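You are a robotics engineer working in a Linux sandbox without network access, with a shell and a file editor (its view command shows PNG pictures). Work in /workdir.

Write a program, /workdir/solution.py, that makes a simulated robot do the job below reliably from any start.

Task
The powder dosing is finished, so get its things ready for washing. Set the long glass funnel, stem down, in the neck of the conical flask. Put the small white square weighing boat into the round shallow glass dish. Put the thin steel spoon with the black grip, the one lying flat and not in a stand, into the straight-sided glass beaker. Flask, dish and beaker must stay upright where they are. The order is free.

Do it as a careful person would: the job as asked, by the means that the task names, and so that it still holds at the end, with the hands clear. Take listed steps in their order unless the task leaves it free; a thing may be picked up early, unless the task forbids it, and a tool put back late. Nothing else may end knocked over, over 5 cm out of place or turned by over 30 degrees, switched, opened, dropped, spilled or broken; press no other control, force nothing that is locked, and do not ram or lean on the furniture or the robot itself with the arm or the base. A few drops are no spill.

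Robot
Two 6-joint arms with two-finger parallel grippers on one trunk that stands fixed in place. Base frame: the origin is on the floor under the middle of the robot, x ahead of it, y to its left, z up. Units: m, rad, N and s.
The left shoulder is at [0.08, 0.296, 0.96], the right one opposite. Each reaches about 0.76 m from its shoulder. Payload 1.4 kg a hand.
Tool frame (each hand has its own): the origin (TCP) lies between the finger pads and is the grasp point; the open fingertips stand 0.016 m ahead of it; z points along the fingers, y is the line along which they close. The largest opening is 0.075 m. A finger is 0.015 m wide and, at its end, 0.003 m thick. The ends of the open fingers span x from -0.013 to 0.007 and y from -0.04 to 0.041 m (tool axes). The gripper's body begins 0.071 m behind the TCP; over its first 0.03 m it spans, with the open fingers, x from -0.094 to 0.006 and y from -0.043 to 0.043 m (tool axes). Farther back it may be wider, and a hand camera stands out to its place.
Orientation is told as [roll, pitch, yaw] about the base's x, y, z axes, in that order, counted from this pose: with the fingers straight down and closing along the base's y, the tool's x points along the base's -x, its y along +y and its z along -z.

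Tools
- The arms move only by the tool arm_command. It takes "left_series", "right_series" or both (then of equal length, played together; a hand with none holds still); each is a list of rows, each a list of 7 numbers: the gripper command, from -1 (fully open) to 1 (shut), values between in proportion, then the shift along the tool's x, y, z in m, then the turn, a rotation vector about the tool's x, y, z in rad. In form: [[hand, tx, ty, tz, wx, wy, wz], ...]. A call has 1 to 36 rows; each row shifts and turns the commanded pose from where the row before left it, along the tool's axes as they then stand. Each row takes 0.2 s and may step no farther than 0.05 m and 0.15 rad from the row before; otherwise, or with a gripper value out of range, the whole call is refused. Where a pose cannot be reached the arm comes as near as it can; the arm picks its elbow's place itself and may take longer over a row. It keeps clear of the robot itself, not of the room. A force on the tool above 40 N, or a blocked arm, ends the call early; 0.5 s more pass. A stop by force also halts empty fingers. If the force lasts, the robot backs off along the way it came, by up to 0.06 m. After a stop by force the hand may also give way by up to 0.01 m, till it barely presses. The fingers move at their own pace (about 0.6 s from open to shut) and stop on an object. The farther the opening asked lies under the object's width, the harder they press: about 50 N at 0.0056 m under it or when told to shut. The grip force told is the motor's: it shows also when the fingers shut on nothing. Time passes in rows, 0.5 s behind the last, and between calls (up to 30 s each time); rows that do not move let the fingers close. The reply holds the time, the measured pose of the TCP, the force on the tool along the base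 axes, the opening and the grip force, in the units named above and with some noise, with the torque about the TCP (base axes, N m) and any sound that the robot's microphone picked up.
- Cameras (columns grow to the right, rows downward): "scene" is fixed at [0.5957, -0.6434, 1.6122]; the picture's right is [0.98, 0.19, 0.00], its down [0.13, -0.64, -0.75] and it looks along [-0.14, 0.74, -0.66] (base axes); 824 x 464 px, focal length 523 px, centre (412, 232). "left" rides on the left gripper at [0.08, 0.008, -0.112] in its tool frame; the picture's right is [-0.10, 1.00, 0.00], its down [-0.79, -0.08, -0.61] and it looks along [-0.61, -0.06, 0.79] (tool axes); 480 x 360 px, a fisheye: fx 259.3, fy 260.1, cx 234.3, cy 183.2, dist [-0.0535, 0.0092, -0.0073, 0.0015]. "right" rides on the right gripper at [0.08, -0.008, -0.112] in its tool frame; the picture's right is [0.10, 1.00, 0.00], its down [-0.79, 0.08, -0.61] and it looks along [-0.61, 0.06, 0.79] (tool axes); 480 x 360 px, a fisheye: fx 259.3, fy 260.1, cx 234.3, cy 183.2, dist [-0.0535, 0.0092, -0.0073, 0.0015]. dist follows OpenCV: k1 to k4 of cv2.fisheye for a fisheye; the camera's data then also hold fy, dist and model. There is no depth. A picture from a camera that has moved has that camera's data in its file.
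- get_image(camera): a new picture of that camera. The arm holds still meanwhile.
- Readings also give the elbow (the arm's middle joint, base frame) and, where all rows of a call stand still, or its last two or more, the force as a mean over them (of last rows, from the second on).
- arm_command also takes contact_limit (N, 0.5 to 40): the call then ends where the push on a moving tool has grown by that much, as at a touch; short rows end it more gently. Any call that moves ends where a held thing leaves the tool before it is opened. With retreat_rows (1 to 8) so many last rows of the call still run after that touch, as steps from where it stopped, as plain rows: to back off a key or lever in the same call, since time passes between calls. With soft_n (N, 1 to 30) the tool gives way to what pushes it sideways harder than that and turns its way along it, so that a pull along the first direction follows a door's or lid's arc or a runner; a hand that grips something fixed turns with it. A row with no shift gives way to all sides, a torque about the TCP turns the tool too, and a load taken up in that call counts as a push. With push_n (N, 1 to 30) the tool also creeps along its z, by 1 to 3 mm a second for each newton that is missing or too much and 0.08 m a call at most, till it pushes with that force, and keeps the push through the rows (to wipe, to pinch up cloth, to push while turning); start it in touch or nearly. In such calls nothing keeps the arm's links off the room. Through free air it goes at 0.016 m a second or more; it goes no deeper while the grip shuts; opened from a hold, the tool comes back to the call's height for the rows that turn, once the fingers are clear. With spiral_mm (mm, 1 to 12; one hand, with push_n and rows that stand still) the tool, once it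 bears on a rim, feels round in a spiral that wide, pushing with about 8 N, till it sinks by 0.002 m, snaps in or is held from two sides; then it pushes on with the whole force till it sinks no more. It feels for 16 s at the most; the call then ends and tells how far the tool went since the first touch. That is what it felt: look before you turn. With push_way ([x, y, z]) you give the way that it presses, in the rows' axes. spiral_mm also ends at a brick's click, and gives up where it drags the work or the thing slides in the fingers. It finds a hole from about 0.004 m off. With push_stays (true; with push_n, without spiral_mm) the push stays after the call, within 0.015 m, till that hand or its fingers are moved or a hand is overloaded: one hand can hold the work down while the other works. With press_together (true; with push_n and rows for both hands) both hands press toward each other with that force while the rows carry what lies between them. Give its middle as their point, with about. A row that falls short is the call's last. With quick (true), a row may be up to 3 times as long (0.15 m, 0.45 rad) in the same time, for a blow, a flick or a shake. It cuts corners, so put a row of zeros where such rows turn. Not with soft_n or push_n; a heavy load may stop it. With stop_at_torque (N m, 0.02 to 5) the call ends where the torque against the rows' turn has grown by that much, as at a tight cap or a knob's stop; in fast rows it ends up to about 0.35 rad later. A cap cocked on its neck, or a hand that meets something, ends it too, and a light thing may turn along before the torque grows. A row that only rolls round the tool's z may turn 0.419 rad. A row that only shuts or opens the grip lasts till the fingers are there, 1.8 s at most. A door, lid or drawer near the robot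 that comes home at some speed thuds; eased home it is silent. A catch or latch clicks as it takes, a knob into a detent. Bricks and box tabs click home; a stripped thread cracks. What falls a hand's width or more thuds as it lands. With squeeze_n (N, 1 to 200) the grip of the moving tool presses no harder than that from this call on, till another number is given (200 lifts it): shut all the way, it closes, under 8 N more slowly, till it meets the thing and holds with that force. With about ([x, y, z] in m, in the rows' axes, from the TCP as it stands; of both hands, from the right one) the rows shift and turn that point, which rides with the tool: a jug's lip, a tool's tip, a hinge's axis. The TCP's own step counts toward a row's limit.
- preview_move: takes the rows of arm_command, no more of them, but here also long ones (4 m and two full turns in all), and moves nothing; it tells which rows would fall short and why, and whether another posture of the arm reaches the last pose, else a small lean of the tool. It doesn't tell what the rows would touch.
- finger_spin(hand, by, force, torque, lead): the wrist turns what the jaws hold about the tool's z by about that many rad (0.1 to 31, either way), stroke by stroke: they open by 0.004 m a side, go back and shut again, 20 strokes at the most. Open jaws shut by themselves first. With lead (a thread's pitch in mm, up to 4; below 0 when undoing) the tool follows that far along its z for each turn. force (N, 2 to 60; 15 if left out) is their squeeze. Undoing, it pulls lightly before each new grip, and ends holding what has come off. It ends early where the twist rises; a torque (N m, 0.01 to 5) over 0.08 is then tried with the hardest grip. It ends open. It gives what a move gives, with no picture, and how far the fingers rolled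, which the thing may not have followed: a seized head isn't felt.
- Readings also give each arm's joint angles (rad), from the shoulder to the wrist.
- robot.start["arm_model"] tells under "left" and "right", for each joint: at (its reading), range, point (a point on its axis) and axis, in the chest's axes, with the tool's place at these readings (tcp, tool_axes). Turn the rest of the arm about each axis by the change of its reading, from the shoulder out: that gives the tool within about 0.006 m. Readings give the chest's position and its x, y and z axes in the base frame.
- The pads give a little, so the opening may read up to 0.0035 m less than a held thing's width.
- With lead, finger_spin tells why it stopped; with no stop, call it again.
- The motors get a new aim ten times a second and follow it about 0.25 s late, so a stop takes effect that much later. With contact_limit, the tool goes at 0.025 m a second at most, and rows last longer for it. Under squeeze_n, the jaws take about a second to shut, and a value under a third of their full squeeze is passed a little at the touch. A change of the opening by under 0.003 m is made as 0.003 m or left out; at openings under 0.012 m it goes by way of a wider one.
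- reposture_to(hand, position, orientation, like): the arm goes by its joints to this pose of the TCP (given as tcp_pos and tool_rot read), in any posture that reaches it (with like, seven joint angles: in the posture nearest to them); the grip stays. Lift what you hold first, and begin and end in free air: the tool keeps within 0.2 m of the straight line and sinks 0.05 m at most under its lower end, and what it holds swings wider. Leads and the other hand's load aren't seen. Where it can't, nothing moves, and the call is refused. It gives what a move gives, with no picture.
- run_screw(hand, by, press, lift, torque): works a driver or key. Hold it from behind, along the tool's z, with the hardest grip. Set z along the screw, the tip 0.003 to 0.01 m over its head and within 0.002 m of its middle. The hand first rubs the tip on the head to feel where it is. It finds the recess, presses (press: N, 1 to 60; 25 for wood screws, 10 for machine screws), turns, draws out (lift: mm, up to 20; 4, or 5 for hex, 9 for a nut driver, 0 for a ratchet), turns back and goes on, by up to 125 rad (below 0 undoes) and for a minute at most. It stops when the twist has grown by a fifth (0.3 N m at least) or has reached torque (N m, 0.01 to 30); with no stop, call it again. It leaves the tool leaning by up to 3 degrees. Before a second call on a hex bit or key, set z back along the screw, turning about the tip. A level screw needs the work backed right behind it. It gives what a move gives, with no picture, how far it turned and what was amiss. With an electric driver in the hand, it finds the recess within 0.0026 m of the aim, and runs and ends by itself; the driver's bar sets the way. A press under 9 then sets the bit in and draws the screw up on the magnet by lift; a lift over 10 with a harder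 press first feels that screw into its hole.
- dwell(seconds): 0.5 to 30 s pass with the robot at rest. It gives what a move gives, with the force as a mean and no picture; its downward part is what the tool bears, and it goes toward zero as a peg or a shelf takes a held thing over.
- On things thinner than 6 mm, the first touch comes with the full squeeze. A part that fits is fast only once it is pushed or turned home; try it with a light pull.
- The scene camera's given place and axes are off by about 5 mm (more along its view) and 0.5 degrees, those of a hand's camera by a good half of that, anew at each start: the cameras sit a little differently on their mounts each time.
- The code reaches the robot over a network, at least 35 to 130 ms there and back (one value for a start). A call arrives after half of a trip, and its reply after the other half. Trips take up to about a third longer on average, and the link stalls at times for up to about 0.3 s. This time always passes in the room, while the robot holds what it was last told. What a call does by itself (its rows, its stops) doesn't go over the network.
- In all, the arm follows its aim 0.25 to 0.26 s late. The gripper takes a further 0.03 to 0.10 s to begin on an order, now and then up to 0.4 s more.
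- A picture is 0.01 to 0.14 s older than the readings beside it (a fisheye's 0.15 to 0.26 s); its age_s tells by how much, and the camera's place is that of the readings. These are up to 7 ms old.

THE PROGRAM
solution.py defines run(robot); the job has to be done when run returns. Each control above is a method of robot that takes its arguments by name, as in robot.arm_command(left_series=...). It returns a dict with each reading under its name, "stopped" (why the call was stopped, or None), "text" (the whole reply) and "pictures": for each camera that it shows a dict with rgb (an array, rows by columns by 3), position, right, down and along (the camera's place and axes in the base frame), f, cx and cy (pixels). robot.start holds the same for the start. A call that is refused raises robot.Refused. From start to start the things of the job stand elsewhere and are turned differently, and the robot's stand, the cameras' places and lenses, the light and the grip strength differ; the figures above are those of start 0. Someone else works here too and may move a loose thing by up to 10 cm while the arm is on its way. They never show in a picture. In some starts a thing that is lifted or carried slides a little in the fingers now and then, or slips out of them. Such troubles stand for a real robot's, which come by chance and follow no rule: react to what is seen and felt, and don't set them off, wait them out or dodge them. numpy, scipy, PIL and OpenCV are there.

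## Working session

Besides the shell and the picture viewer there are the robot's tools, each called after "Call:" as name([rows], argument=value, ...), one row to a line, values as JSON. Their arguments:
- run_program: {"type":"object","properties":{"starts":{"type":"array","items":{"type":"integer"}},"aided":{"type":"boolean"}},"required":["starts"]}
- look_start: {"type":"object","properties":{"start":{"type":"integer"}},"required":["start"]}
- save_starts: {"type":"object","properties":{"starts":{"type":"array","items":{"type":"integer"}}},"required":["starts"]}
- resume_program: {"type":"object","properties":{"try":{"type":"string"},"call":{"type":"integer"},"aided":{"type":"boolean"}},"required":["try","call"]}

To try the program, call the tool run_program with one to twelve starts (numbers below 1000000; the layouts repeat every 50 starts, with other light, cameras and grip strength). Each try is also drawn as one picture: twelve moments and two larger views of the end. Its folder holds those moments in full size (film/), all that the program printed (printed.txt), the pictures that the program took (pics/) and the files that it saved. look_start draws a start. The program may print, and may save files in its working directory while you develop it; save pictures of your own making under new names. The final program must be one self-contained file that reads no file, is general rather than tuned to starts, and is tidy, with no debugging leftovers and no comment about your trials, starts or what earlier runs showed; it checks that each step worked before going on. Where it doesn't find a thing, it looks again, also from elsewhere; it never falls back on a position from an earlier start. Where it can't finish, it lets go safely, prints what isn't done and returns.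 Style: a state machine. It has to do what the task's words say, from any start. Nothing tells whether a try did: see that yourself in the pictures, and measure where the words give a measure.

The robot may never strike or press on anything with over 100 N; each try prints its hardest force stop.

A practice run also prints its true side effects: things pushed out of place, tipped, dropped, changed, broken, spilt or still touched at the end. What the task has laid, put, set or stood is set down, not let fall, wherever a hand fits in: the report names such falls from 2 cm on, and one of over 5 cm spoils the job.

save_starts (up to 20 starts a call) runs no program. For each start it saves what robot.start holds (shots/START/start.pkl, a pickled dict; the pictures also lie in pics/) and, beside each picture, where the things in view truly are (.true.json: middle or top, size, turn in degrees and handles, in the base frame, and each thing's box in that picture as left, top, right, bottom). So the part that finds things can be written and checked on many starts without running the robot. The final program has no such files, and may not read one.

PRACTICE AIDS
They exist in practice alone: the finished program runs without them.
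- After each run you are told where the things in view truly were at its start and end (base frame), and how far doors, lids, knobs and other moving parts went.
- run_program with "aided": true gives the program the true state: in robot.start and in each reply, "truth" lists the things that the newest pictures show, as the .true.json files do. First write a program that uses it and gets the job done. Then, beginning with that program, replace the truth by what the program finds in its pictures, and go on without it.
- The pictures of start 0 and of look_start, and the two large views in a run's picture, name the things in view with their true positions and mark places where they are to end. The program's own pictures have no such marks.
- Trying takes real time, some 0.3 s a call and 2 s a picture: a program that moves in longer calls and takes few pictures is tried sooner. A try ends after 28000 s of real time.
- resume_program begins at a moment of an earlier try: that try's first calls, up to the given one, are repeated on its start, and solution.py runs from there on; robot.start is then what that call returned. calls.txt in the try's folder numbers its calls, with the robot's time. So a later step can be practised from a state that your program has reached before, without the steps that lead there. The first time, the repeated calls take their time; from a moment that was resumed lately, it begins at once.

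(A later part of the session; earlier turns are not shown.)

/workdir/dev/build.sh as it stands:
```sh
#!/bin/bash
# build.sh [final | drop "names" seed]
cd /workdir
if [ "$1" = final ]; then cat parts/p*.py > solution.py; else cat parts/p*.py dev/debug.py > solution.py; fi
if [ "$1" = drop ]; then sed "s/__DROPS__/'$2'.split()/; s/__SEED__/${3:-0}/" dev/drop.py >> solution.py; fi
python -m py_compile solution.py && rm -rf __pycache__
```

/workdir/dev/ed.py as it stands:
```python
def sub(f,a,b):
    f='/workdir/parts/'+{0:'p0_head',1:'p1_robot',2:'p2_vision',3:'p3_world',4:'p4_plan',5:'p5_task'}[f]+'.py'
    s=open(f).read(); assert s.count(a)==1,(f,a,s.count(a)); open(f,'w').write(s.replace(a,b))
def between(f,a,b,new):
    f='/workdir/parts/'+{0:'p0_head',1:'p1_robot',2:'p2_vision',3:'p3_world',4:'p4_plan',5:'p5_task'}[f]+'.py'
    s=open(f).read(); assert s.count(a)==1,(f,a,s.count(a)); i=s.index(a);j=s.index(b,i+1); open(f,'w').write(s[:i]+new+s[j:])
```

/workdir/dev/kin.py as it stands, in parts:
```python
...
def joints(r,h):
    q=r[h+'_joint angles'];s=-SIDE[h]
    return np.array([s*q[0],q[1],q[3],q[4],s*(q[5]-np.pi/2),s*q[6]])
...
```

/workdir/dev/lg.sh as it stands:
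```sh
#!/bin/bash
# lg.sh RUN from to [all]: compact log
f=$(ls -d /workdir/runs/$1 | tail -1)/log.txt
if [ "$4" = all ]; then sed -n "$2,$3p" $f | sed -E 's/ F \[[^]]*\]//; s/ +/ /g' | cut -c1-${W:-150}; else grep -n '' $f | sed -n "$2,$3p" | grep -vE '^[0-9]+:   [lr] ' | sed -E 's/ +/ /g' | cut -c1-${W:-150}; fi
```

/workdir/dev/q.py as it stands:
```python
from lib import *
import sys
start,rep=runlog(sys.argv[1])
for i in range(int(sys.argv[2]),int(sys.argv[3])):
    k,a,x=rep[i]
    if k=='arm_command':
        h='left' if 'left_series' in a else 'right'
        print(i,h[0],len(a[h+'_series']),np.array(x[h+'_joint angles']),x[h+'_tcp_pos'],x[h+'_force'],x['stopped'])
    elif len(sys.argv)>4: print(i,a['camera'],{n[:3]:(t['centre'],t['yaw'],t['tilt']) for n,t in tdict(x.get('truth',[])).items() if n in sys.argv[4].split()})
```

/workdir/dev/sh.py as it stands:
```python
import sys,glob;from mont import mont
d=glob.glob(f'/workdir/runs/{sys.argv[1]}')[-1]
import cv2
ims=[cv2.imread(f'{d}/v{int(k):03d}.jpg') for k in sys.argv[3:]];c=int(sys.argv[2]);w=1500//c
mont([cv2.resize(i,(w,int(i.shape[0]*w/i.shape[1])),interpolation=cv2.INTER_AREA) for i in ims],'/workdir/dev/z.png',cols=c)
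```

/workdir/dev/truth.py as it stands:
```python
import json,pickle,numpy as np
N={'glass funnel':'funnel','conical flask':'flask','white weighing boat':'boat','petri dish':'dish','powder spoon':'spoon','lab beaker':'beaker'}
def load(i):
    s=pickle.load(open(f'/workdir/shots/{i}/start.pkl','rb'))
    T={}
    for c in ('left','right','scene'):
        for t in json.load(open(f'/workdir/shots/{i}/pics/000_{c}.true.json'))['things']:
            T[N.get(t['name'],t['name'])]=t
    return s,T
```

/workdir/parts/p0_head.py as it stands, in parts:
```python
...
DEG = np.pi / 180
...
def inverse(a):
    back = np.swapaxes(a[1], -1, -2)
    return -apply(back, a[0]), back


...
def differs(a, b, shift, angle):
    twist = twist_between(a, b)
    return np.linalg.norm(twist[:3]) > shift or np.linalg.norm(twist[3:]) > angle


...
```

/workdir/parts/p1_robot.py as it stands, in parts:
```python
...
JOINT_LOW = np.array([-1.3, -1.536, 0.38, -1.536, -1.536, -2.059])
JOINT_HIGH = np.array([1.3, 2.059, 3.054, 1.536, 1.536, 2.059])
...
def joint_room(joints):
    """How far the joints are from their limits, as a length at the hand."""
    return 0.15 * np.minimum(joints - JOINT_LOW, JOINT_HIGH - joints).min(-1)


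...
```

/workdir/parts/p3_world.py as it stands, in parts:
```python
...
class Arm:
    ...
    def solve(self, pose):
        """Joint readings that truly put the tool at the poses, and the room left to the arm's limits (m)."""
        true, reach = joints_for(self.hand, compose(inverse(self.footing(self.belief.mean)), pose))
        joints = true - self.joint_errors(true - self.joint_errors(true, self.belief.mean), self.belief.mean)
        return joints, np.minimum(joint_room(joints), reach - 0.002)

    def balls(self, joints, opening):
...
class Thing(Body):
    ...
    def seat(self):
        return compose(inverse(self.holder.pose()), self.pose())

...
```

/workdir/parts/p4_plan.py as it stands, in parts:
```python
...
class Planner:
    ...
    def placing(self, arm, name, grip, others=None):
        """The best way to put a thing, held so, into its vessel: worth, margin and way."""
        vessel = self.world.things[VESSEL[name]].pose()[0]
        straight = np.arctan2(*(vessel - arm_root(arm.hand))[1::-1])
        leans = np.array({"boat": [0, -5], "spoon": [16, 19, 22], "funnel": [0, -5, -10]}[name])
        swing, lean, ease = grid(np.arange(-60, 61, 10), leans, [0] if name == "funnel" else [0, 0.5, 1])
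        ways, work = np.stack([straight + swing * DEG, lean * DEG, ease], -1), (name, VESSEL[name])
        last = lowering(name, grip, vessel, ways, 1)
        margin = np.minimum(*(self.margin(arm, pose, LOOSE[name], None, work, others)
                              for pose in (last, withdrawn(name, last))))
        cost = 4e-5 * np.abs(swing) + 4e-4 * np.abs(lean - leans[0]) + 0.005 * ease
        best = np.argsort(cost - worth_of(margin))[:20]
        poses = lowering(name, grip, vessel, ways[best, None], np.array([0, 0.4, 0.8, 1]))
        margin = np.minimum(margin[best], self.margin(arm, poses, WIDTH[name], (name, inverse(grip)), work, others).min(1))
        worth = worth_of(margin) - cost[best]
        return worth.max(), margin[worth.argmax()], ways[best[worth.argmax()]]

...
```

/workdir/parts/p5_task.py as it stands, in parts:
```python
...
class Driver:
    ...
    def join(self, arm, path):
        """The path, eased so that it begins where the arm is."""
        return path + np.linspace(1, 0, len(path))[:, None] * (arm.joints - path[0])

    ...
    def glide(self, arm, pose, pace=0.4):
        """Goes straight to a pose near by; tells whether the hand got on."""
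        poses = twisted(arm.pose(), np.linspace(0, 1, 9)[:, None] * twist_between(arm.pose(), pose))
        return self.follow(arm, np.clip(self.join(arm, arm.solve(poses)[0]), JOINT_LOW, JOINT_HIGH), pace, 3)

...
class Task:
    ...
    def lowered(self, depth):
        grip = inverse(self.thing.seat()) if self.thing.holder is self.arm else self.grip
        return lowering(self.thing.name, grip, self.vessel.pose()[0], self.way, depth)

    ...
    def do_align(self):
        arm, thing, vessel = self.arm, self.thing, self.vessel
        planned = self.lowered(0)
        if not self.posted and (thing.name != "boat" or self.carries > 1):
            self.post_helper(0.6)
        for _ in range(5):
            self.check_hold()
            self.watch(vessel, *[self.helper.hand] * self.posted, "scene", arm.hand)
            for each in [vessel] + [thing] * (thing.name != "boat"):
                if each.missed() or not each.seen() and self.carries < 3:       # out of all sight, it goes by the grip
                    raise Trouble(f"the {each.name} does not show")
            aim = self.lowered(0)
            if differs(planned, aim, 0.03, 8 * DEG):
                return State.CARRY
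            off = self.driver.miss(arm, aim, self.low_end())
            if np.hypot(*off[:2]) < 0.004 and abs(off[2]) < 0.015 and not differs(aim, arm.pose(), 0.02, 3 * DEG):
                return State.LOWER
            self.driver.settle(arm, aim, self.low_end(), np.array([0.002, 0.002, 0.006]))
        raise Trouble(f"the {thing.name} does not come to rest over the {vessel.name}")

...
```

```bash
cd /workdir/dev; python3 q.py 017_start28 80 152 "funnel flask" | grep -v "{}" | cut -c1-170
```

```text
80 scene {'fun': ([0.545, 0.006, 0.934], 124.0, 81), 'fla': ([0.772, -0.08, 0.982], 171.0, 0)}
81 l 17 [ 0.253  0.274  0.     1.264  0.503  1.15  -0.262] [0.5498, 0.114, 1.1402] [-4.7, 1.4, -3.8] None
82 left {'fun': ([0.545, 0.006, 0.934], 124.0, 81), 'fla': ([0.772, -0.08, 0.982], 171.0, 0)}
83 r 2 [-0.021 -0.321  0.     1.581  1.347  1.55  -0.007] [0.2963, -0.302, 1.1137] [0.0, -0.7, -0.4] None
84 r 22 [0.403 0.808 0.    0.824 0.894 1.281 0.517] [0.5476, -0.018, 0.9796] [1.6, 0.4, 2.2] None
85 scene {'fun': ([0.545, 0.006, 0.934], 124.0, 81), 'fla': ([0.772, -0.08, 0.982], 171.0, 0)}
86 right {'fun': ([0.545, 0.006, 0.934], 124.0, 81), 'fla': ([0.772, -0.08, 0.982], 171.0, 0)}
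87 r 7 [0.415 0.815 0.    0.915 0.799 1.269 0.534] [0.5465, -0.008, 0.9552] [-0.4, -0.9, 1.6] None
88 right {'fun': ([0.545, 0.006, 0.934], 124.0, 81), 'fla': ([0.772, -0.08, 0.982], 171.0, 0)}
89 r 6 [0.422 0.848 0.    0.944 0.731 1.272 0.538] [0.5516, -0.0017, 0.9329] [-1.0, -1.3, 1.0] None
90 right {'fun': ([0.545, 0.006, 0.934], 124.0, 81), 'fla': ([0.772, -0.08, 0.982], 171.0, 0)}
91 r 4 [0.424 0.864 0.    0.941 0.73  1.281 0.541] [0.5525, -0.0018, 0.9254] [-4.2, -2.2, 0.5] None
92 r 4 [0.424 0.86  0.    0.951 0.707 1.285 0.546] [0.5553, -0.0007, 0.9253] [0.1, -0.2, -1.4] None
93 r 4 [0.424 0.848 0.    0.963 0.716 1.288 0.546] [0.5517, -0.0029, 0.9265] [5.9, 2.2, 0.3] None
94 r 8 [0.426 0.843 0.    0.969 0.716 1.286 0.545] [0.5508, -0.0026, 0.928] [5.4, 1.7, 0.1] None
95 r 8 [0.412 0.778 0.    0.941 0.826 1.278 0.534] [0.5387, -0.0151, 0.9623] [1.5, 1.1, -2.3] None
96 r 8 [0.396 0.792 0.    0.829 0.682 1.3   0.464] [0.5888, -0.0101, 1.0111] [-7.6, -2.8, -3.9] None
97 r 29 [ 0.286  1.115  0.     0.461 -0.466  1.545  0.031] [0.7656, -0.0869, 1.2022] [-1.0, -0.2, 1.1] None
98 left {'fun': ([0.738, -0.09, 1.219], 152.0, 10), 'fla': ([0.772, -0.08, 0.982], 171.0, 0)}
99 scene {'fun': ([0.738, -0.09, 1.219], 152.0, 10), 'fla': ([0.772, -0.08, 0.982], 171.0, 0)}
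100 right {'fun': ([0.738, -0.09, 1.219], 152.0, 10), 'fla': ([0.772, -0.08, 0.982], 171.0, 0)}
101 r 7 [ 0.288  1.112  0.     0.592 -0.562  1.546  0.017] [0.7722, -0.0846, 1.164] [-4.9, -1.5, -0.7] None
102 left {'fun': ([0.749, -0.087, 1.182], 151.0, 9), 'fla': ([0.772, -0.08, 0.982], 171.0, 0)}
103 scene {'fun': ([0.749, -0.087, 1.182], 151.0, 9), 'fla': ([0.772, -0.08, 0.982], 171.0, 0)}
104 right {'fun': ([0.749, -0.087, 1.182], 151.0, 9), 'fla': ([0.772, -0.08, 0.982], 171.0, 0)}
105 r 5 [ 0.288  1.166  0.     0.506 -0.564  1.546  0.012] [0.7751, -0.0833, 1.1663] [3.7, 1.4, 2.6] None
106 r 4 [ 0.288  1.141  0.     0.597 -0.616  1.548  0.012] [0.7754, -0.0834, 1.152] [-12.4, -3.6, -2.9] None
107 r 4 [ 0.288  1.194  0.     0.506 -0.56   1.548  0.012] [0.7803, -0.0817, 1.1461] [7.0, 1.3, 0.7] None
108 left {'fun': ([0.755, -0.084, 1.163], 151.0, 9), 'fla': ([0.772, -0.08, 0.982], 171.0, 0)}
109 scene {'fun': ([0.755, -0.084, 1.163], 151.0, 9), 'fla': ([0.772, -0.08, 0.982], 171.0, 0)}
110 right {'fun': ([0.755, -0.084, 1.163], 151.0, 9), 'fla': ([0.772, -0.08, 0.982], 171.0, 0)}
111 r 6 [ 0.286  1.194  0.     0.457 -0.525  1.548  0.012] [0.7787, -0.0839, 1.1603] [4.3, 1.6, -0.8] None
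112 left {'fun': ([0.751, -0.085, 1.177], 151.0, 9), 'fla': ([0.772, -0.08, 0.982], 171.0, 0)}
113 scene {'fun': ([0.751, -0.085, 1.177], 151.0, 9), 'fla': ([0.772, -0.08, 0.982], 171.0, 0)}
114 right {'fun': ([0.751, -0.085, 1.177], 151.0, 9), 'fla': ([0.772, -0.08, 0.982], 171.0, 0)}
115 r 6 [ 0.284  1.274  0.     0.353 -0.485  1.548  0.024] [0.7855, -0.0836, 1.1443] [4.5, 1.3, -0.7] None
116 left {'fun': ([0.751, -0.085, 1.16], 151.0, 9), 'fla': ([0.772, -0.08, 0.982], 171.0, 0)}
117 r 16 [ 0.284  1.395  0.     0.251 -0.579  1.555  0.016] [0.789, -0.0827, 1.1245] [-2.8, 0.1, 6.6] None
118 r 15 [ 0.284  1.403  0.     0.244 -0.606  1.555  0.016] [0.7872, -0.0834, 1.1289] [-0.6, -0.4, 4.2] None
119 r 8 [ 0.284  1.466  0.     0.265 -0.503  1.555  0.016] [0.8031, -0.0789, 1.0466] [1.8, 0.7, -1.5] None
120 r 16 [ 0.286  1.208  0.     0.396 -0.278  1.555  0.012] [0.7859, -0.0829, 1.1203] [-1.6, -1.4, -2.0] None
121 r 7 [ 0.29   1.173  0.     0.389 -0.251  1.555  0.005] [0.7793, -0.0829, 1.1437] [8.7, 2.7, 0.1] None
122 scene {'fun': ([0.752, -0.086, 1.158], 151.0, 1), 'fla': ([0.759, -0.084, 0.982], 168.0, 0)}
123 left {'fun': ([0.752, -0.086, 1.158], 151.0, 1), 'fla': ([0.759, -0.084, 0.982], 168.0, 0)}
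124 right {'fun': ([0.752, -0.086, 1.158], 151.0, 1), 'fla': ([0.759, -0.084, 0.982], 168.0, 0)}
125 r 8 [ 0.29   1.171  0.     0.391 -0.251  1.555  0.005] [0.7792, -0.0825, 1.1437] [7.6, 2.4, -0.5] None
126 l 17 [ 0.002 -0.386  0.     1.63   1.257  1.597 -0.049] [0.3019, 0.3058, 1.1214] [2.0, -0.4, 2.6] None
127 r 21 [ 0.286  1.03   0.     0.654 -0.564  1.546  0.016] [0.7608, -0.0888, 1.1926] [-3.5, -0.2, -0.3] None
128 l 21 [ 0.548  0.405  0.     1.126  0.443  1.639 -0.009] [0.5525, 0.0132, 1.1374] [-4.0, 3.3, -3.3] None
129 left {'fun': ([0.739, -0.09, 1.21], 148.0, 10), 'fla': ([0.76, -0.093, 0.982], 168.0, 0)}
130 scene {'fun': ([0.739, -0.09, 1.21], 148.0, 10), 'fla': ([0.76, -0.093, 0.982], 168.0, 0)}
131 right {'fun': ([0.739, -0.09, 1.21], 148.0, 10), 'fla': ([0.76, -0.093, 0.982], 168.0, 0)}
132 r 7 [ 0.278  0.997  0.     0.819 -0.698  1.543  0.016] [0.7596, -0.095, 1.168] [2.9, 0.7, 0.2] None
133 left {'fun': ([0.738, -0.093, 1.186], 148.0, 10), 'fla': ([0.76, -0.093, 0.982], 168.0, 0)}
134 scene {'fun': ([0.738, -0.093, 1.186], 148.0, 10), 'fla': ([0.76, -0.093, 0.982], 168.0, 0)}
135 right {'fun': ([0.738, -0.093, 1.186], 148.0, 10), 'fla': ([0.76, -0.093, 0.982], 168.0, 0)}
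136 r 6 [ 0.278  1.033  0.     0.841 -0.74   1.543  0.021] [0.7652, -0.0941, 1.142] [0.5, 0.5, 1.7] None
137 left {'fun': ([0.744, -0.092, 1.16], 148.0, 10), 'fla': ([0.76, -0.093, 0.982], 168.0, 0)}
138 r 8 [ 0.272  1.021  0.     0.925 -0.721  1.539  0.026] [0.7673, -0.0963, 1.1041] [3.1, 1.6, 0.2] None
139 left {'fun': ([0.748, -0.093, 1.122], 149.0, 4), 'fla': ([0.76, -0.093, 0.982], 168.0, 0)}
140 r 9 [ 0.271  1.103  0.     0.934 -0.773  1.552  0.017] [0.7754, -0.0969, 1.0531] [-1.9, -0.9, 0.7] None
141 left {'fun': ([0.756, -0.094, 1.071], 148.0, 2), 'fla': ([0.76, -0.093, 0.982], 168.0, 0)}
142 r 5 [ 0.272  1.119  0.     0.93  -0.784  1.546  0.014] [0.7766, -0.0957, 1.0458] [-6.2, -1.5, 1.2] None
143 r 2 [ 0.271  1.121  0.     0.929 -0.784  1.545  0.012] [0.7767, -0.0958, 1.0457] [-6.6, -0.5, 0.7] None
144 r 2 [ 0.271  1.122  0.     0.929 -0.785  1.545  0.01 ] [0.7768, -0.0956, 1.0454] [-6.0, -0.9, 0.9] None
145 r 2 [ 0.271  1.124  0.     0.927 -0.787  1.543  0.01 ] [0.7768, -0.0958, 1.0446] [-7.5, -1.3, -0.3] None
146 r 2 [ 0.271  1.124  0.     0.927 -0.789  1.543  0.01 ] [0.7768, -0.0957, 1.0441] [-6.2, -1.7, -0.5] None
147 r 2 [ 0.271  1.124  0.     0.93  -0.787  1.543  0.01 ] [0.7767, -0.0957, 1.0434] [-1.3, -0.6, 0.7] None
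148 r 2 [ 0.271  1.124  0.     0.929 -0.791  1.541  0.01 ] [0.7767, -0.0955, 1.045] [-1.5, -0.4, 0.8] None
149 r 12 [ 0.267  0.798  0.     1.489 -1.03   1.538  0.012] [0.7096, -0.1157, 1.0611] [5.0, 1.6, -1.6] None
150 scene {'fun': ([0.76, -0.092, 1.029], 142.0, 16), 'fla': ([0.76, -0.092, 0.982], 168.0, 0)}
151 left {'fun': ([0.76, -0.092, 1.029], 142.0, 16), 'fla': ([0.76, -0.092, 0.982], 168.0, 0)}
```

```bash
cd /workdir/dev; cat > e_.py <<'E'
from ed import *
sub(3,"""        return joints, np.minimum(joint_room(joints), reach - 0.002)
""","""        too_straight = np.maximum(0.45 - joints[..., 2:3], 0)         # an arm that is too short stops with its elbow bent
        return joints + too_straight * [0, -0.49, 1, -0.51, 0, 0], np.minimum(joint_room(joints), reach - 0.002)
""")
sub(5,"np.clip(self.join(arm, arm.solve(poses)[0]), JOINT_LOW, JOINT_HIGH), pace, 3)","self.join(arm, np.clip(arm.solve(poses)[0], JOINT_LOW, JOINT_HIGH)), pace, 3)")
sub(4,'"funnel": [0, -5, -10]}','"funnel": [0, -5, -10, -15]}')
sub(5,"""            aim = self.lowered(0)
            if differs(planned, aim, 0.03, 8 * DEG):""","""            if arm.solve(self.lowered(0))[1] < 0.005:
                self.way = self.planner.placing(arm, thing.name, inverse(thing.seat()))[2]
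            aim = self.lowered(0)
            if differs(planned, aim, 0.03, 8 * DEG):""")
E
python3 e_.py; W=170 ./lg.sh 017_start5 1 150
```

```text
1:== RAISE call 0
2:v0 scene bea .53F,.32TAKEN,.54 fun .58F,.36TAKEN,.58 fla .58F,.36TAKEN,.58 dis .67F,.40TAKEN,.67 spo .58F,.20TAKEN,.58 boa .57F,.39TAKEN,.61 |
7:== SURVEY call 4
8:v1 scene bea .53 fun .58 fla .57 dis .67 spo .57 boa .57 |
9:v2 left bea .28,.27 fun .52 fla .33,.32 dis .59 spo .58 boa .51 |
10:v3 right bea .47 fun .53 fla .55(.3) dis .39 spo .53 |
11:== CHOOSE call 7
12:boat 0.02 left
13:== PREPARE call 7
14:v4 scene bea .53 fun .57 fla .57 dis .67 spo .57 boa .57 |
15:== APPROACH call 8
17:v5 scene bea .54 fun .57 fla .57 dis .67 spo .57 boa .62 |
18:v6 left bea .30,.27 fun .51(.8) fla .41(.3) dis .56 spo .57 boa .58 |
21:v7 scene bea .53 fun .57 fla .57 dis .67 spo .57 boa .61 |
22:v8 left bea .32,.29 fun .49(.7) dis .49(.6) spo .58 boa .56 |
23:== GRASP call 15
25:v9 left bea .29,.30,.28? fun .54(.5) dis .47(.4) spo .57 boa .50 |
27:v10 left bea .32,.34? fun .51(.4) dis .49(.4) spo .56(.9) boa .39 |
29: settled [-0.4 -1.1 -0.5]
31:== LIFT call 21
33:== CARRY call 22
34:0.02 [-0.2777 0. 0. ]
36:TROUBLE the left arm stopped: stopped in row 12 (left hand): the held thing left the tool; the commanded pose is now the measured one
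37:== RECOVER call 23
43:== SURVEY call 28
44:v11 scene bea .53 fun .57 fla .57 dis .67 spo .57 boa .30?,.53F,.58 |
45:v12 left bea .27 fun .50 fla .30 dis .56 spo .58 boa .24?,.52F,1.09TAKEN,.58 |
46:v13 right bea .45 fun .54 fla .55(.3) dis .40 spo .51 boa .32?,.52F,.59 |
47:== CHOOSE call 31
48:boat 0.02 left
49:== PREPARE call 31
50:v14 scene bea .54 fun .57 fla .57 dis .67 spo .57 boa .59 |
51:== APPROACH call 32
53:v15 scene bea .54 fun .57 fla .57 dis .67 spo .57 boa .58 |
54:v16 left fun .46(.9) fla .39(.7) dis .59 boa .51 |
57:v17 scene bea .54 fun .57 fla .58 dis .67 spo .57 boa .56 |
58:v18 left fun .47(.7) fla .35(.6) dis .54(.9) boa .19,.21?,.29? |
59:== GRASP call 39
61:v19 left fun .43(.5),.14gain fla .30(.6),.31(.6),.24? dis .49(.7) boa .21,.12? |
62:v20 left fun .43(.5),.15gain fla .29(.6),.24? dis .51(.7) boa .21,.16?,.14? |
63:v21 scene bea .54 fun .57 fla .57 dis .67 spo .57 boa .53 |
64:v22 left fun .43(.5),.14gain fla .31(.6),.30(.6) dis .53(.7) boa .20,.15?,.13? |
66:v23 left fun .44(.4),.20gain fla .27(.5),.28(.5),.19? dis .44(.6) boa .14,.15?,.16? |
67:v24 left fun .44(.4),.21gain fla .28(.5),.29(.5),.20? dis .48(.6) boa .14,.15?,.13? |
68:v25 scene bea .53 fun .57 fla .57 dis .67 spo .57 boa .45 |
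69:v26 left fun .45(.4),.11gain fla .27(.5) dis .48(.6) boa .11,.15?,.14? |
73: settled [ 0.8 -1. -0.4]
75:TROUBLE the left arm stopped: stopped in row 1 (left hand): the held thing left the tool; the commanded pose is now the measured one
76:== RECOVER call 53
81:== SURVEY call 57
82:v27 scene bea .53 fun .57 fla .57 dis .67 spo .57 boa .58 |
83:v28 left bea .26,.27 fun .50 fla .33,.32 dis .56 spo .58 boa .57 |
84:v29 right bea .46 fun .54 fla .55(.3) dis .39 spo .53 boa .59 |
85:== CHOOSE call 60
86:boat 0.02 left
87:== PREPARE call 60
88:v30 scene bea .53 fun .57 fla .57 dis .66 spo .57 boa .59 |
89:== APPROACH call 61
91:v31 scene bea .53 fun .57 fla .57 dis .67 spo .57 boa .57 |
92:v32 left fun .47(.8) fla .37(.7) dis .60 boa .48 |
95:v33 scene bea .53 fun .57 fla .57 dis .67 spo .57 boa .55 |
96:v34 left fun .45(.7) fla .35(.6) dis .55(.9) boa .14,.15?,.22? |
97:== GRASP call 68
99:v35 left fun .43(.6),.09gain fla .29(.6),.22? dis .52(.8) boa .17,.19?,.12? |
100:v36 left fun .44(.6),.12gain fla .26(.6),.27(.6),.23? dis .54(.8) boa .18,.18?,.13? |
101:v37 scene bea .53 fun .57 fla .58 dis .68 spo .57 boa .54 |
102:v38 left fun .42(.6),.14gain fla .27(.6) dis .53(.8) boa .19,.19?,.15? |
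104:v39 left fun .45(.4),.25gain fla .28(.5),.29(.5),.18? dis .45(.7) boa .14,.15?,.17? |
105:v40 left fun .46(.4),.21gain fla .28(.5),.15? dis .45(.7) boa .13,.14? |
106:v41 scene bea .54 fun .57 fla .57 dis .67 spo .58 boa .45 |
107:v42 left fun .44(.4),.16gain fla .28(.5) dis .42(.7) boa .09,.17?,.14? |
109: settled [-0.6 0. -1. ]
111:== LIFT call 80
113:== CARRY call 81
114:0.02 [-0.2801 0. 0. ]
116:== ALIGN call 82
117:v43 scene bea .54 fun .57(.8) fla .58 dis .63(.6) spo .58 | boa tip[ 0. -1. 59.] err[ 1. 1. -9.] tilt 1/178
118:v44 left bea .34(.6),.33(.6) fun .47(.9) fla .40(.6) dis .58 | boa tip[ 0. -1. 59.] err[ 1. 1. -9.] tilt 1/178
119:== LOWER call 84
121:TROUBLE the left arm stopped: stopped in row 6 (left hand): the held thing left the tool; the commanded pose is now the measured one
122:== RECOVER call 85
124:== RELEASE call 86
127:== CHECK call 88
128:v45 scene bea .54 fun .56(.9) fla .58 dis .60(.7) spo .58 boa .52(.7) |
129:v46 right bea .48 fun .54 fla .54(.3) dis .35 spo .52 boa .28,.23 |
130:v47 left bea .35(.8) fun .50(.8) fla .45(.5) dis .58 spo .58(.5) boa .36 |
131:{'scene': np.float64(0.295748031496063), 'left': np.float64(0.14072834645669294), 'right': np.float64(0.014580052493438328)} [0.0032 0.0017 0.0021]
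132:== CHOOSE call 91
135:spoon 0.0121 right
136:== PREPARE call 93
137:v48 scene bea .53 fun .57 fla .57 dis .64 spo .57 boa .53 |
139:v49 left bea .40 fun .39(.2) fla .40 spo .62 |
140:== APPROACH call 96
143:v50 scene bea .54(.9) fun .57 fla .57 dis .66 spo .51(.8) boa .50 |
144:v51 right bea .40 fun .50 dis .50(.5) spo .55(.9) boa .57(.6) |
145:== GRASP call 100
147:v52 right bea .35(.7) fun .47(.8) fla .34(.2) dis .46(.3) spo .54(.9) |
149:v53 right bea .35(.7) fun .37(.7) fla .31(.5),.18? spo .54(.9) |
150: settled [-1.1 -0.2 -0.2]
```

```bash
cd /workdir/dev; W=170 ./lg.sh 017_start5 69 82 all;  W=170 ./lg.sh 017_start5 107 127 all; python3 q.py 017_start5 20 92 "boat" | grep "boa" | cut -c1-100 | uniq -f2; grep -n "POSTURES" -A8 ../parts/p2_vision.py | head -50; grep -n "boat" ../parts/p2_vision.py; grep -i -A12 "side eff\|report" ../runs/017_start5/*.txt | head -30; ls ../runs/017_start5
```

```text
v26 left fun .45(.4),.11gain fla .27(.5) dis .48(.6) boa .11,.15?,.14? |
 l 4 d6.3 t 76.1 o 0.069 0.1 z 0.9311 short 2 8 miss [-1.3 0.8 -1.6 0.3 0.5 -0.1]
 l 4 d3.9 t 77.5 o 0.069 0.1 z 0.931 short 2 0 miss [-1. 1. -1.7 -0. 0.4 0.3]
 l 4 d4.3 t 79.0 o 0.069 0.1 z 0.9319 short 1 3 miss [ 0.8 -1. -0.4 -0. -0.1 -0.1]
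 settled [ 0.8 -1. -0.4]
 l 8 d0.0 t 82.3 o 0.0357 2.8 z 0.9355 stopped in row 1 (left hand): the held thing left the tool; the commanded pose is now the measured one
TROUBLE the left arm stopped: stopped in row 1 (left hand): the held thing left the tool; the commanded pose is now the measured one
== RECOVER call 53
 l 2 d0.0 t 83.5 o 0.0697 0.1 z 0.9355
 l 10 d63.0 t 86.1 o 0.0697 0.0 z 0.9879 short 3 55 miss [-0.6 1.3 -2.3 0. 0.3 -0.2]
 l 14 d238.3 t 89.5 o 0.0697 0.0 z 1.1238 short 4 248 
 l 2 d0.0 t 90.7 o 0.0748 0.1 z 1.1233
== SURVEY call 57
v27 scene bea .53 fun .57 fla .57 dis .67 spo .57 boa .58 |
v42 left fun .44(.4),.16gain fla .28(.5) dis .42(.7) boa .09,.17?,.14? |
 l 4 d6.1 t 114.9 o 0.0707 0.0 z 0.9311 short 1 7 miss [-0.6 -0. -1. 0.2 -0.1 0.2]
 settled [-0.6 0. -1. ]
 l 8 d0.0 t 118.9 o 0.0357 2.7 z 0.9342
== LIFT call 80
 l 8 d54.3 t 121.1 o 0.0357 2.4 z 0.9693 short 5 40 miss [-1.7 0.5 -4.2 -0.2 0.9 0.2]
== CARRY call 81
0.02 [-0.2801 0. 0. ]
 l 17 d113.5 t 125.1 o 0.0357 2.5 z 0.985 short 4 117 
== ALIGN call 82
v43 scene bea .54 fun .57(.8) fla .58 dis .63(.6) spo .58 | boa tip[ 0. -1. 59.] err[ 1. 1. -9.] tilt 1/178
v44 left bea .34(.6),.33(.6) fun .47(.9) fla .40(.6) dis .58 | boa tip[ 0. -1. 59.] err[ 1. 1. -9.] tilt 1/178
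== LOWER call 84
 l 8 d40.1 t 129.6 o 0.0112 0.0 z 0.9472 stopped in row 6 (left hand): the held thing left the tool; the commanded pose is now the measured one
TROUBLE the left arm stopped: stopped in row 6 (left hand): the held thing left the tool; the commanded pose is now the measured one
== RECOVER call 85
 l 8 d0.0 t 131.8 o 0.0 5.8 z 0.9474
== RELEASE call 86
 l 2 d0.0 t 133.2 o 0.0537 0.0 z 0.9475
 l 11 d68.0 t 136.0 o 0.0537 0.1 z 1.0071 short 1 61 miss [-0.1 -0. -0.8 0.1 0. -0.1]
== CHECK call 88
28 scene {'boa': ([0.49, 0.207, 0.915], 117.0, 180)}
82 scene {'boa': ([0.589, 0.156, 0.964], 74.0, 178)}
88 scene {'boa': ([0.588, 0.157, 0.919], 74.0, 180)}
100:POSTURES = {"boat": (("boat", 0.0, 0), ("upturned boat", 0.0, 0)),
101-            "spoon": (("spoon", SPOON_GRIP[0], 90), ("spoon on edge", SPOON_GRIP[1], 90),
102-                      ("spoon", 0.0145, 130), ("spoon", SPOON_GRIP[2], 180)),
103-            "funnel": (("funnel", 0.0285, 80),),
104-            **{name: ((name, 0.0, 0),) for name in ("dish", "beaker", "flask")}}
105-
106-
107-def resting(posture, x, y, yaw):
108-    """Poses of a thing on the bench; a funnel or spoon that lies has its z along yaw."""
80:    elif name == "boat":
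82:    elif name == "upturned boat":
100:POSTURES = {"boat": (("boat", 0.0, 0), ("upturned boat", 0.0, 0)),
322:        """What speaks against a find: a grip that is not black, no plain bench round a boat or dish."""
332:        if name not in ("boat", "upturned boat", "dish"):
339:        return 1.5 * clutter + np.clip(2 * (unlike - 0.12), 0, 0.5) + 0.06 * (name == "upturned boat")
calls.txt
film
film.png
log.pkl
log.txt
pics
printed.txt
solution.py
v000.jpg
v001.jpg
v002.jpg
v003.jpg
v004.jpg
v005.jpg
v006.jpg
v007.jpg
v008.jpg
v009.jpg
v010.jpg
v011.jpg
v012.jpg
v013.jpg
v014.jpg
v015.jpg
v016.jpg
v017.jpg
v018.jpg
v019.jpg
v020.jpg
v021.jpg
v022.jpg
v023.jpg
v024.jpg
v025.jpg
v026.jpg
v027.jpg
v028.jpg
v029.jpg
v030.jpg
v031.jpg
v032.jpg
v033.jpg
v034.jpg
v035.jpg
v036.jpg
v037.jpg
v038.jpg
v039.jpg
v040.jpg
v041.jpg
v042.jpg
v043.jpg
v044.jpg
v045.jpg
v046.jpg
v047.jpg
v048.jpg
v049.jpg
v050.jpg
v051.jpg
v052.jpg
v053.jpg
v054.jpg
v055.jpg
v056.jpg
v057.jpg
v058.jpg
v059.jpg
v060.jpg
v061.jpg
v062.jpg
v063.jpg
v064.jpg
v065.jpg
v066.jpg
v067.jpg
v068.jpg
v069.jpg
v070.jpg
v071.jpg
v072.jpg
v073.jpg
v074.jpg
v075.jpg
v076.jpg
v077.jpg
v078.jpg
v079.jpg
v080.jpg
v081.jpg
v082.jpg
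v083.jpg
v084.jpg
v085.jpg
```

```bash
cd /workdir/dev; python3 sh.py 017_start5 2 16 18 19 23; sed -n 40,100p ../parts/p2_vision.py
```

```text
        parts.append((points, tangent, STEP, np.abs(way)[..., None]))
    return parts


def square(half, height, count, kind):
    run = ((np.arange(count) + 0.5) / count - 0.5) * 1.6 * half
    side = np.stack([half + 0 * run, run, height + 0 * run], -1)
    quarters = spin(2, np.arange(4) * np.pi / 2)
    return [(side @ q.T, q[:, 1] * (-1 if kind == STEP else 1), kind, 1.0) for q in quarters]


FINGER_EDGE = np.array([[-0.042, 0.0375, -0.0375], [-0.0254, 0.0375, -0.0125], [-0.0154, 0.0375, 0.003],
                        [-0.0039, 0.0375, 0.0146], [0.006, 0.039, 0.0184], [0.006, 0.042, 0.003],
                        [0.006, 0.0446, -0.012], [0.006, 0.0526, -0.031], [0.006, 0.0608, -0.0507],
                        [0.006, 0.0613, -0.059]])


def gripper_edges():
    """The silhouette of the open fingers as their own camera sees it."""
    parts = []
    for side in (1, -1):
        for a, b, count in zip(FINGER_EDGE, FINGER_EDGE[1:], (6, 4, 3, 2, 3, 3, 4, 4, 2)):
            points = (a + np.outer((np.arange(count) + 0.5) / count, b - a)) * [1, side, 1]
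            parts.append((points, -side * unit(b - a) * [1, side, 1], STEP, 1.0))
    return parts


def outline(name, eye):
    """Points, tangents, kinds and weights of a thing's visible curves, in its own frame."""
    if name == "dish":
        parts = [ring(0.043, 0.0128, 48, LINE)]
    elif name == "beaker":
        parts = [ring(0.0345, 0.095, 40, LINE), flanks(eye, (0.0323, 0.01), (0.0323, 0.08), 8),
                 ring(0.0346, 0.002, 16, STEP)]
    elif name == "flask":
        parts = [ring(0.017, 0.1434, 24, LINE), flanks(eye, (0.0151, 0.108), (0.0151, 0.135), 3),
                 flanks(eye, (0.0384, 0.008), (0.0151, 0.107), 10), ring(0.0416, 0.002, 24, STEP)]
    elif name == "funnel":
        parts = [ring(0.0442, 0.0932, 36, LINE), flanks(eye, (0.0045, 0.0), (0.0407, 0.09), 12),
                 flanks(eye, (0.0039, -FUNNEL_STEM), (0.0039, 0.0), 14)]
    elif name == "boat":
        parts = square(0.0236, 0.01, 6, STEP) + square(0.0218, 0.01, 6, SHINE)
    elif name == "upturned boat":
        parts = square(0.0195, 0.01, 12, STEP)
    elif name == "gripper":
        parts = gripper_edges()
    else:
        rod = np.outer(np.linspace(-0.105, -0.02, 14), UP)
        half = [0.0119, 0.0154, 0.011] if name == "spoon" else [0.0154, 0.0119, 0.011]
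        clear = np.linalg.norm(np.cross(rod, unit(eye[..., None, :] - rod)), axis=-1) > 0.014      # of the grip
        parts = block(eye, np.array(half), 4) + [(rod, UP, LINE, clear)]
    shapes = [eye.shape[:-1] + (part[0].shape[-2],) for part in parts]
    points, tangents = (np.concatenate([np.broadcast_to(part[k], shape + (3,))
                                        for part, shape in zip(parts, shapes)], -2) for k in (0, 1))
    kinds = np.concatenate([np.full(shape[-1], part[2]) for part, shape in zip(parts, shapes)])
    weights = np.concatenate([np.broadcast_to(part[3], shape) for part, shape in zip(parts, shapes)], -1)
    return points, tangents, kinds, weights * 1.0


# How things rest on the bench: outline, height and tilt of their frame. All but the first follow a fall.
POSTURES = {"boat": (("boat", 0.0, 0), ("upturned boat", 0.0, 0)),
```

View /workdir/dev/z.png

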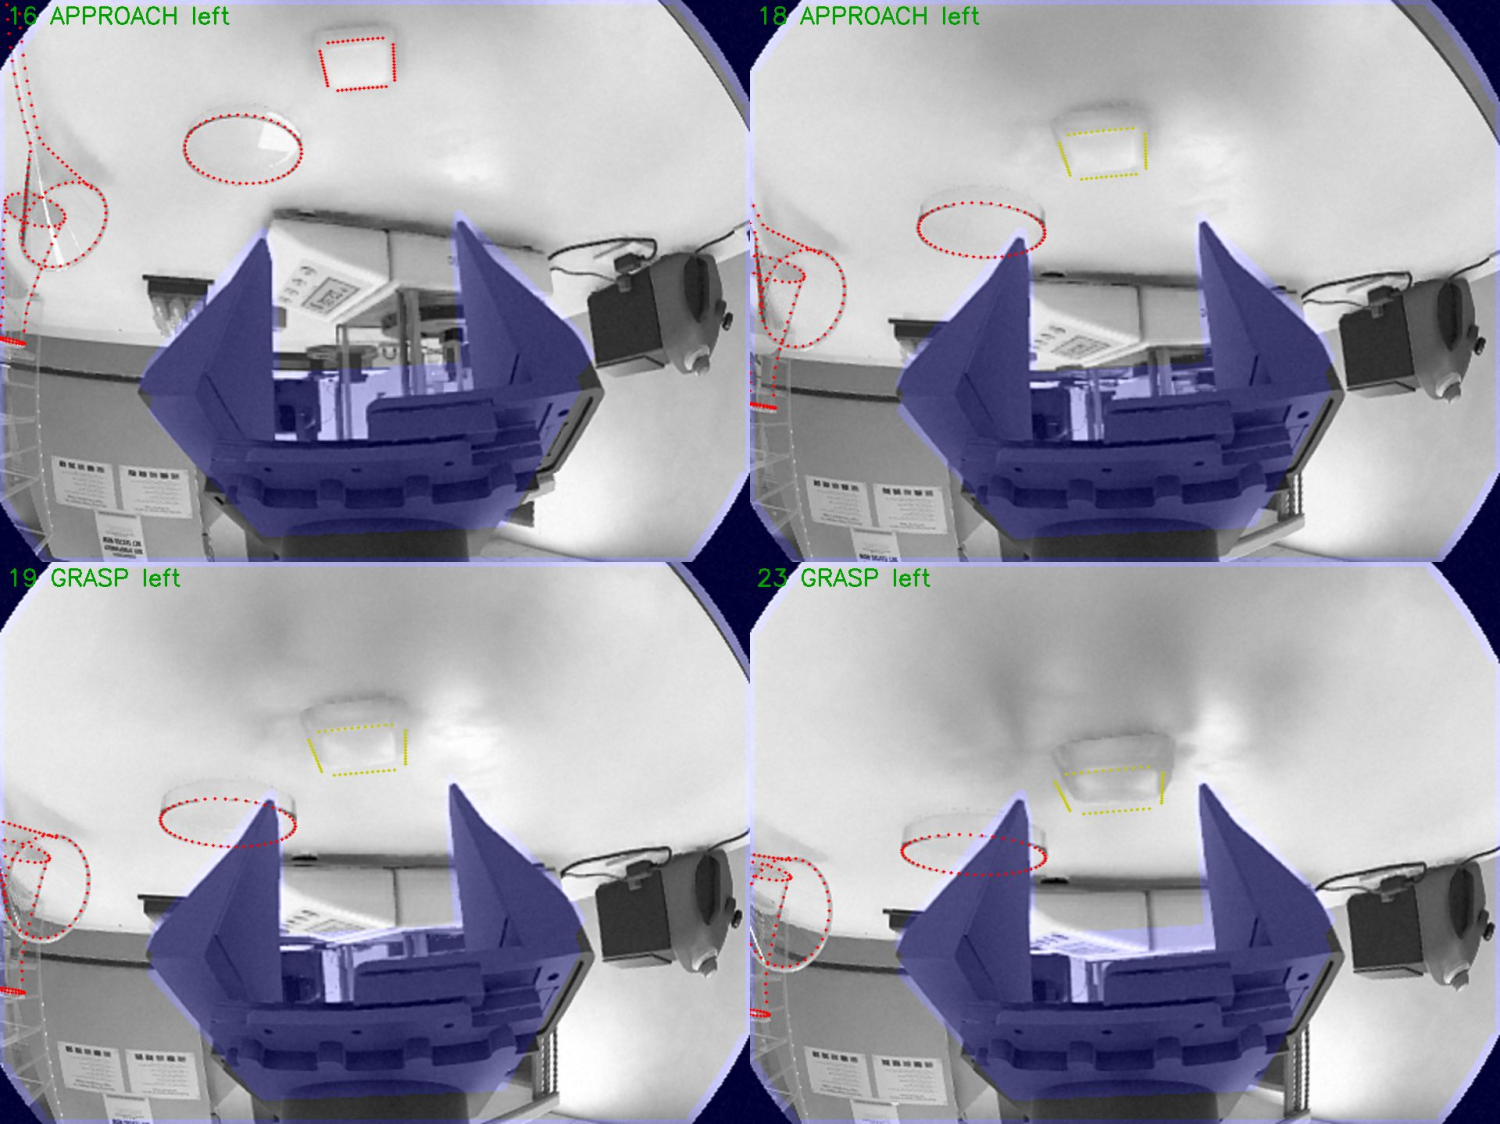

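```bash
cd /workdir/dev; ./build.sh; timeout 500 python3 smoke.py 28 11 2>&1 | tail -12; cat sm.py
```

```text
The boat is in the dish.
The spoon is in the beaker.
The funnel is in the flask.
28 t 121 elbow 0.66 real 5
Could not line the thing up with the vessel's mouth: the spoon does not come to rest over the beaker
The boat is in the dish.
The spoon is in the beaker.
The funnel is in the flask.
11 t 152 elbow 0.76 real 6
"""summary of runs: python sm.py PREFIX"""
import sys,glob,re,numpy as np
for d in sorted(glob.glob(f'/workdir/runs/{sys.argv[1]}*'),key=lambda d:int(d.split('start')[1])):
    L=open(d+'/log.txt').read().split('\n');out=[];st=''
    for l in L:
        if l.startswith('=='): st=l.split()[1]; 
        m=re.search(r'(spo|fun|boa) tip\[(.*?)\] err\[(.*?)\] tilt (\S+)',l)
        if m and st=='ALIGN': last=m
        if l.startswith('== LOWER'):
            try: out.append(f"{last[1]} tip{[int(float(x)) for x in last[2].split()]} err{[int(float(x)) for x in last[3].split()]} {last[4]}".replace(', ',','))
            except Exception: pass
    print(d.split('/')[-1][4:],' | '.join(out),'| T',sum(l.startswith('TROUBLE') for l in L),'C',sum(l.startswith('== CARRY') for l in L))
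```

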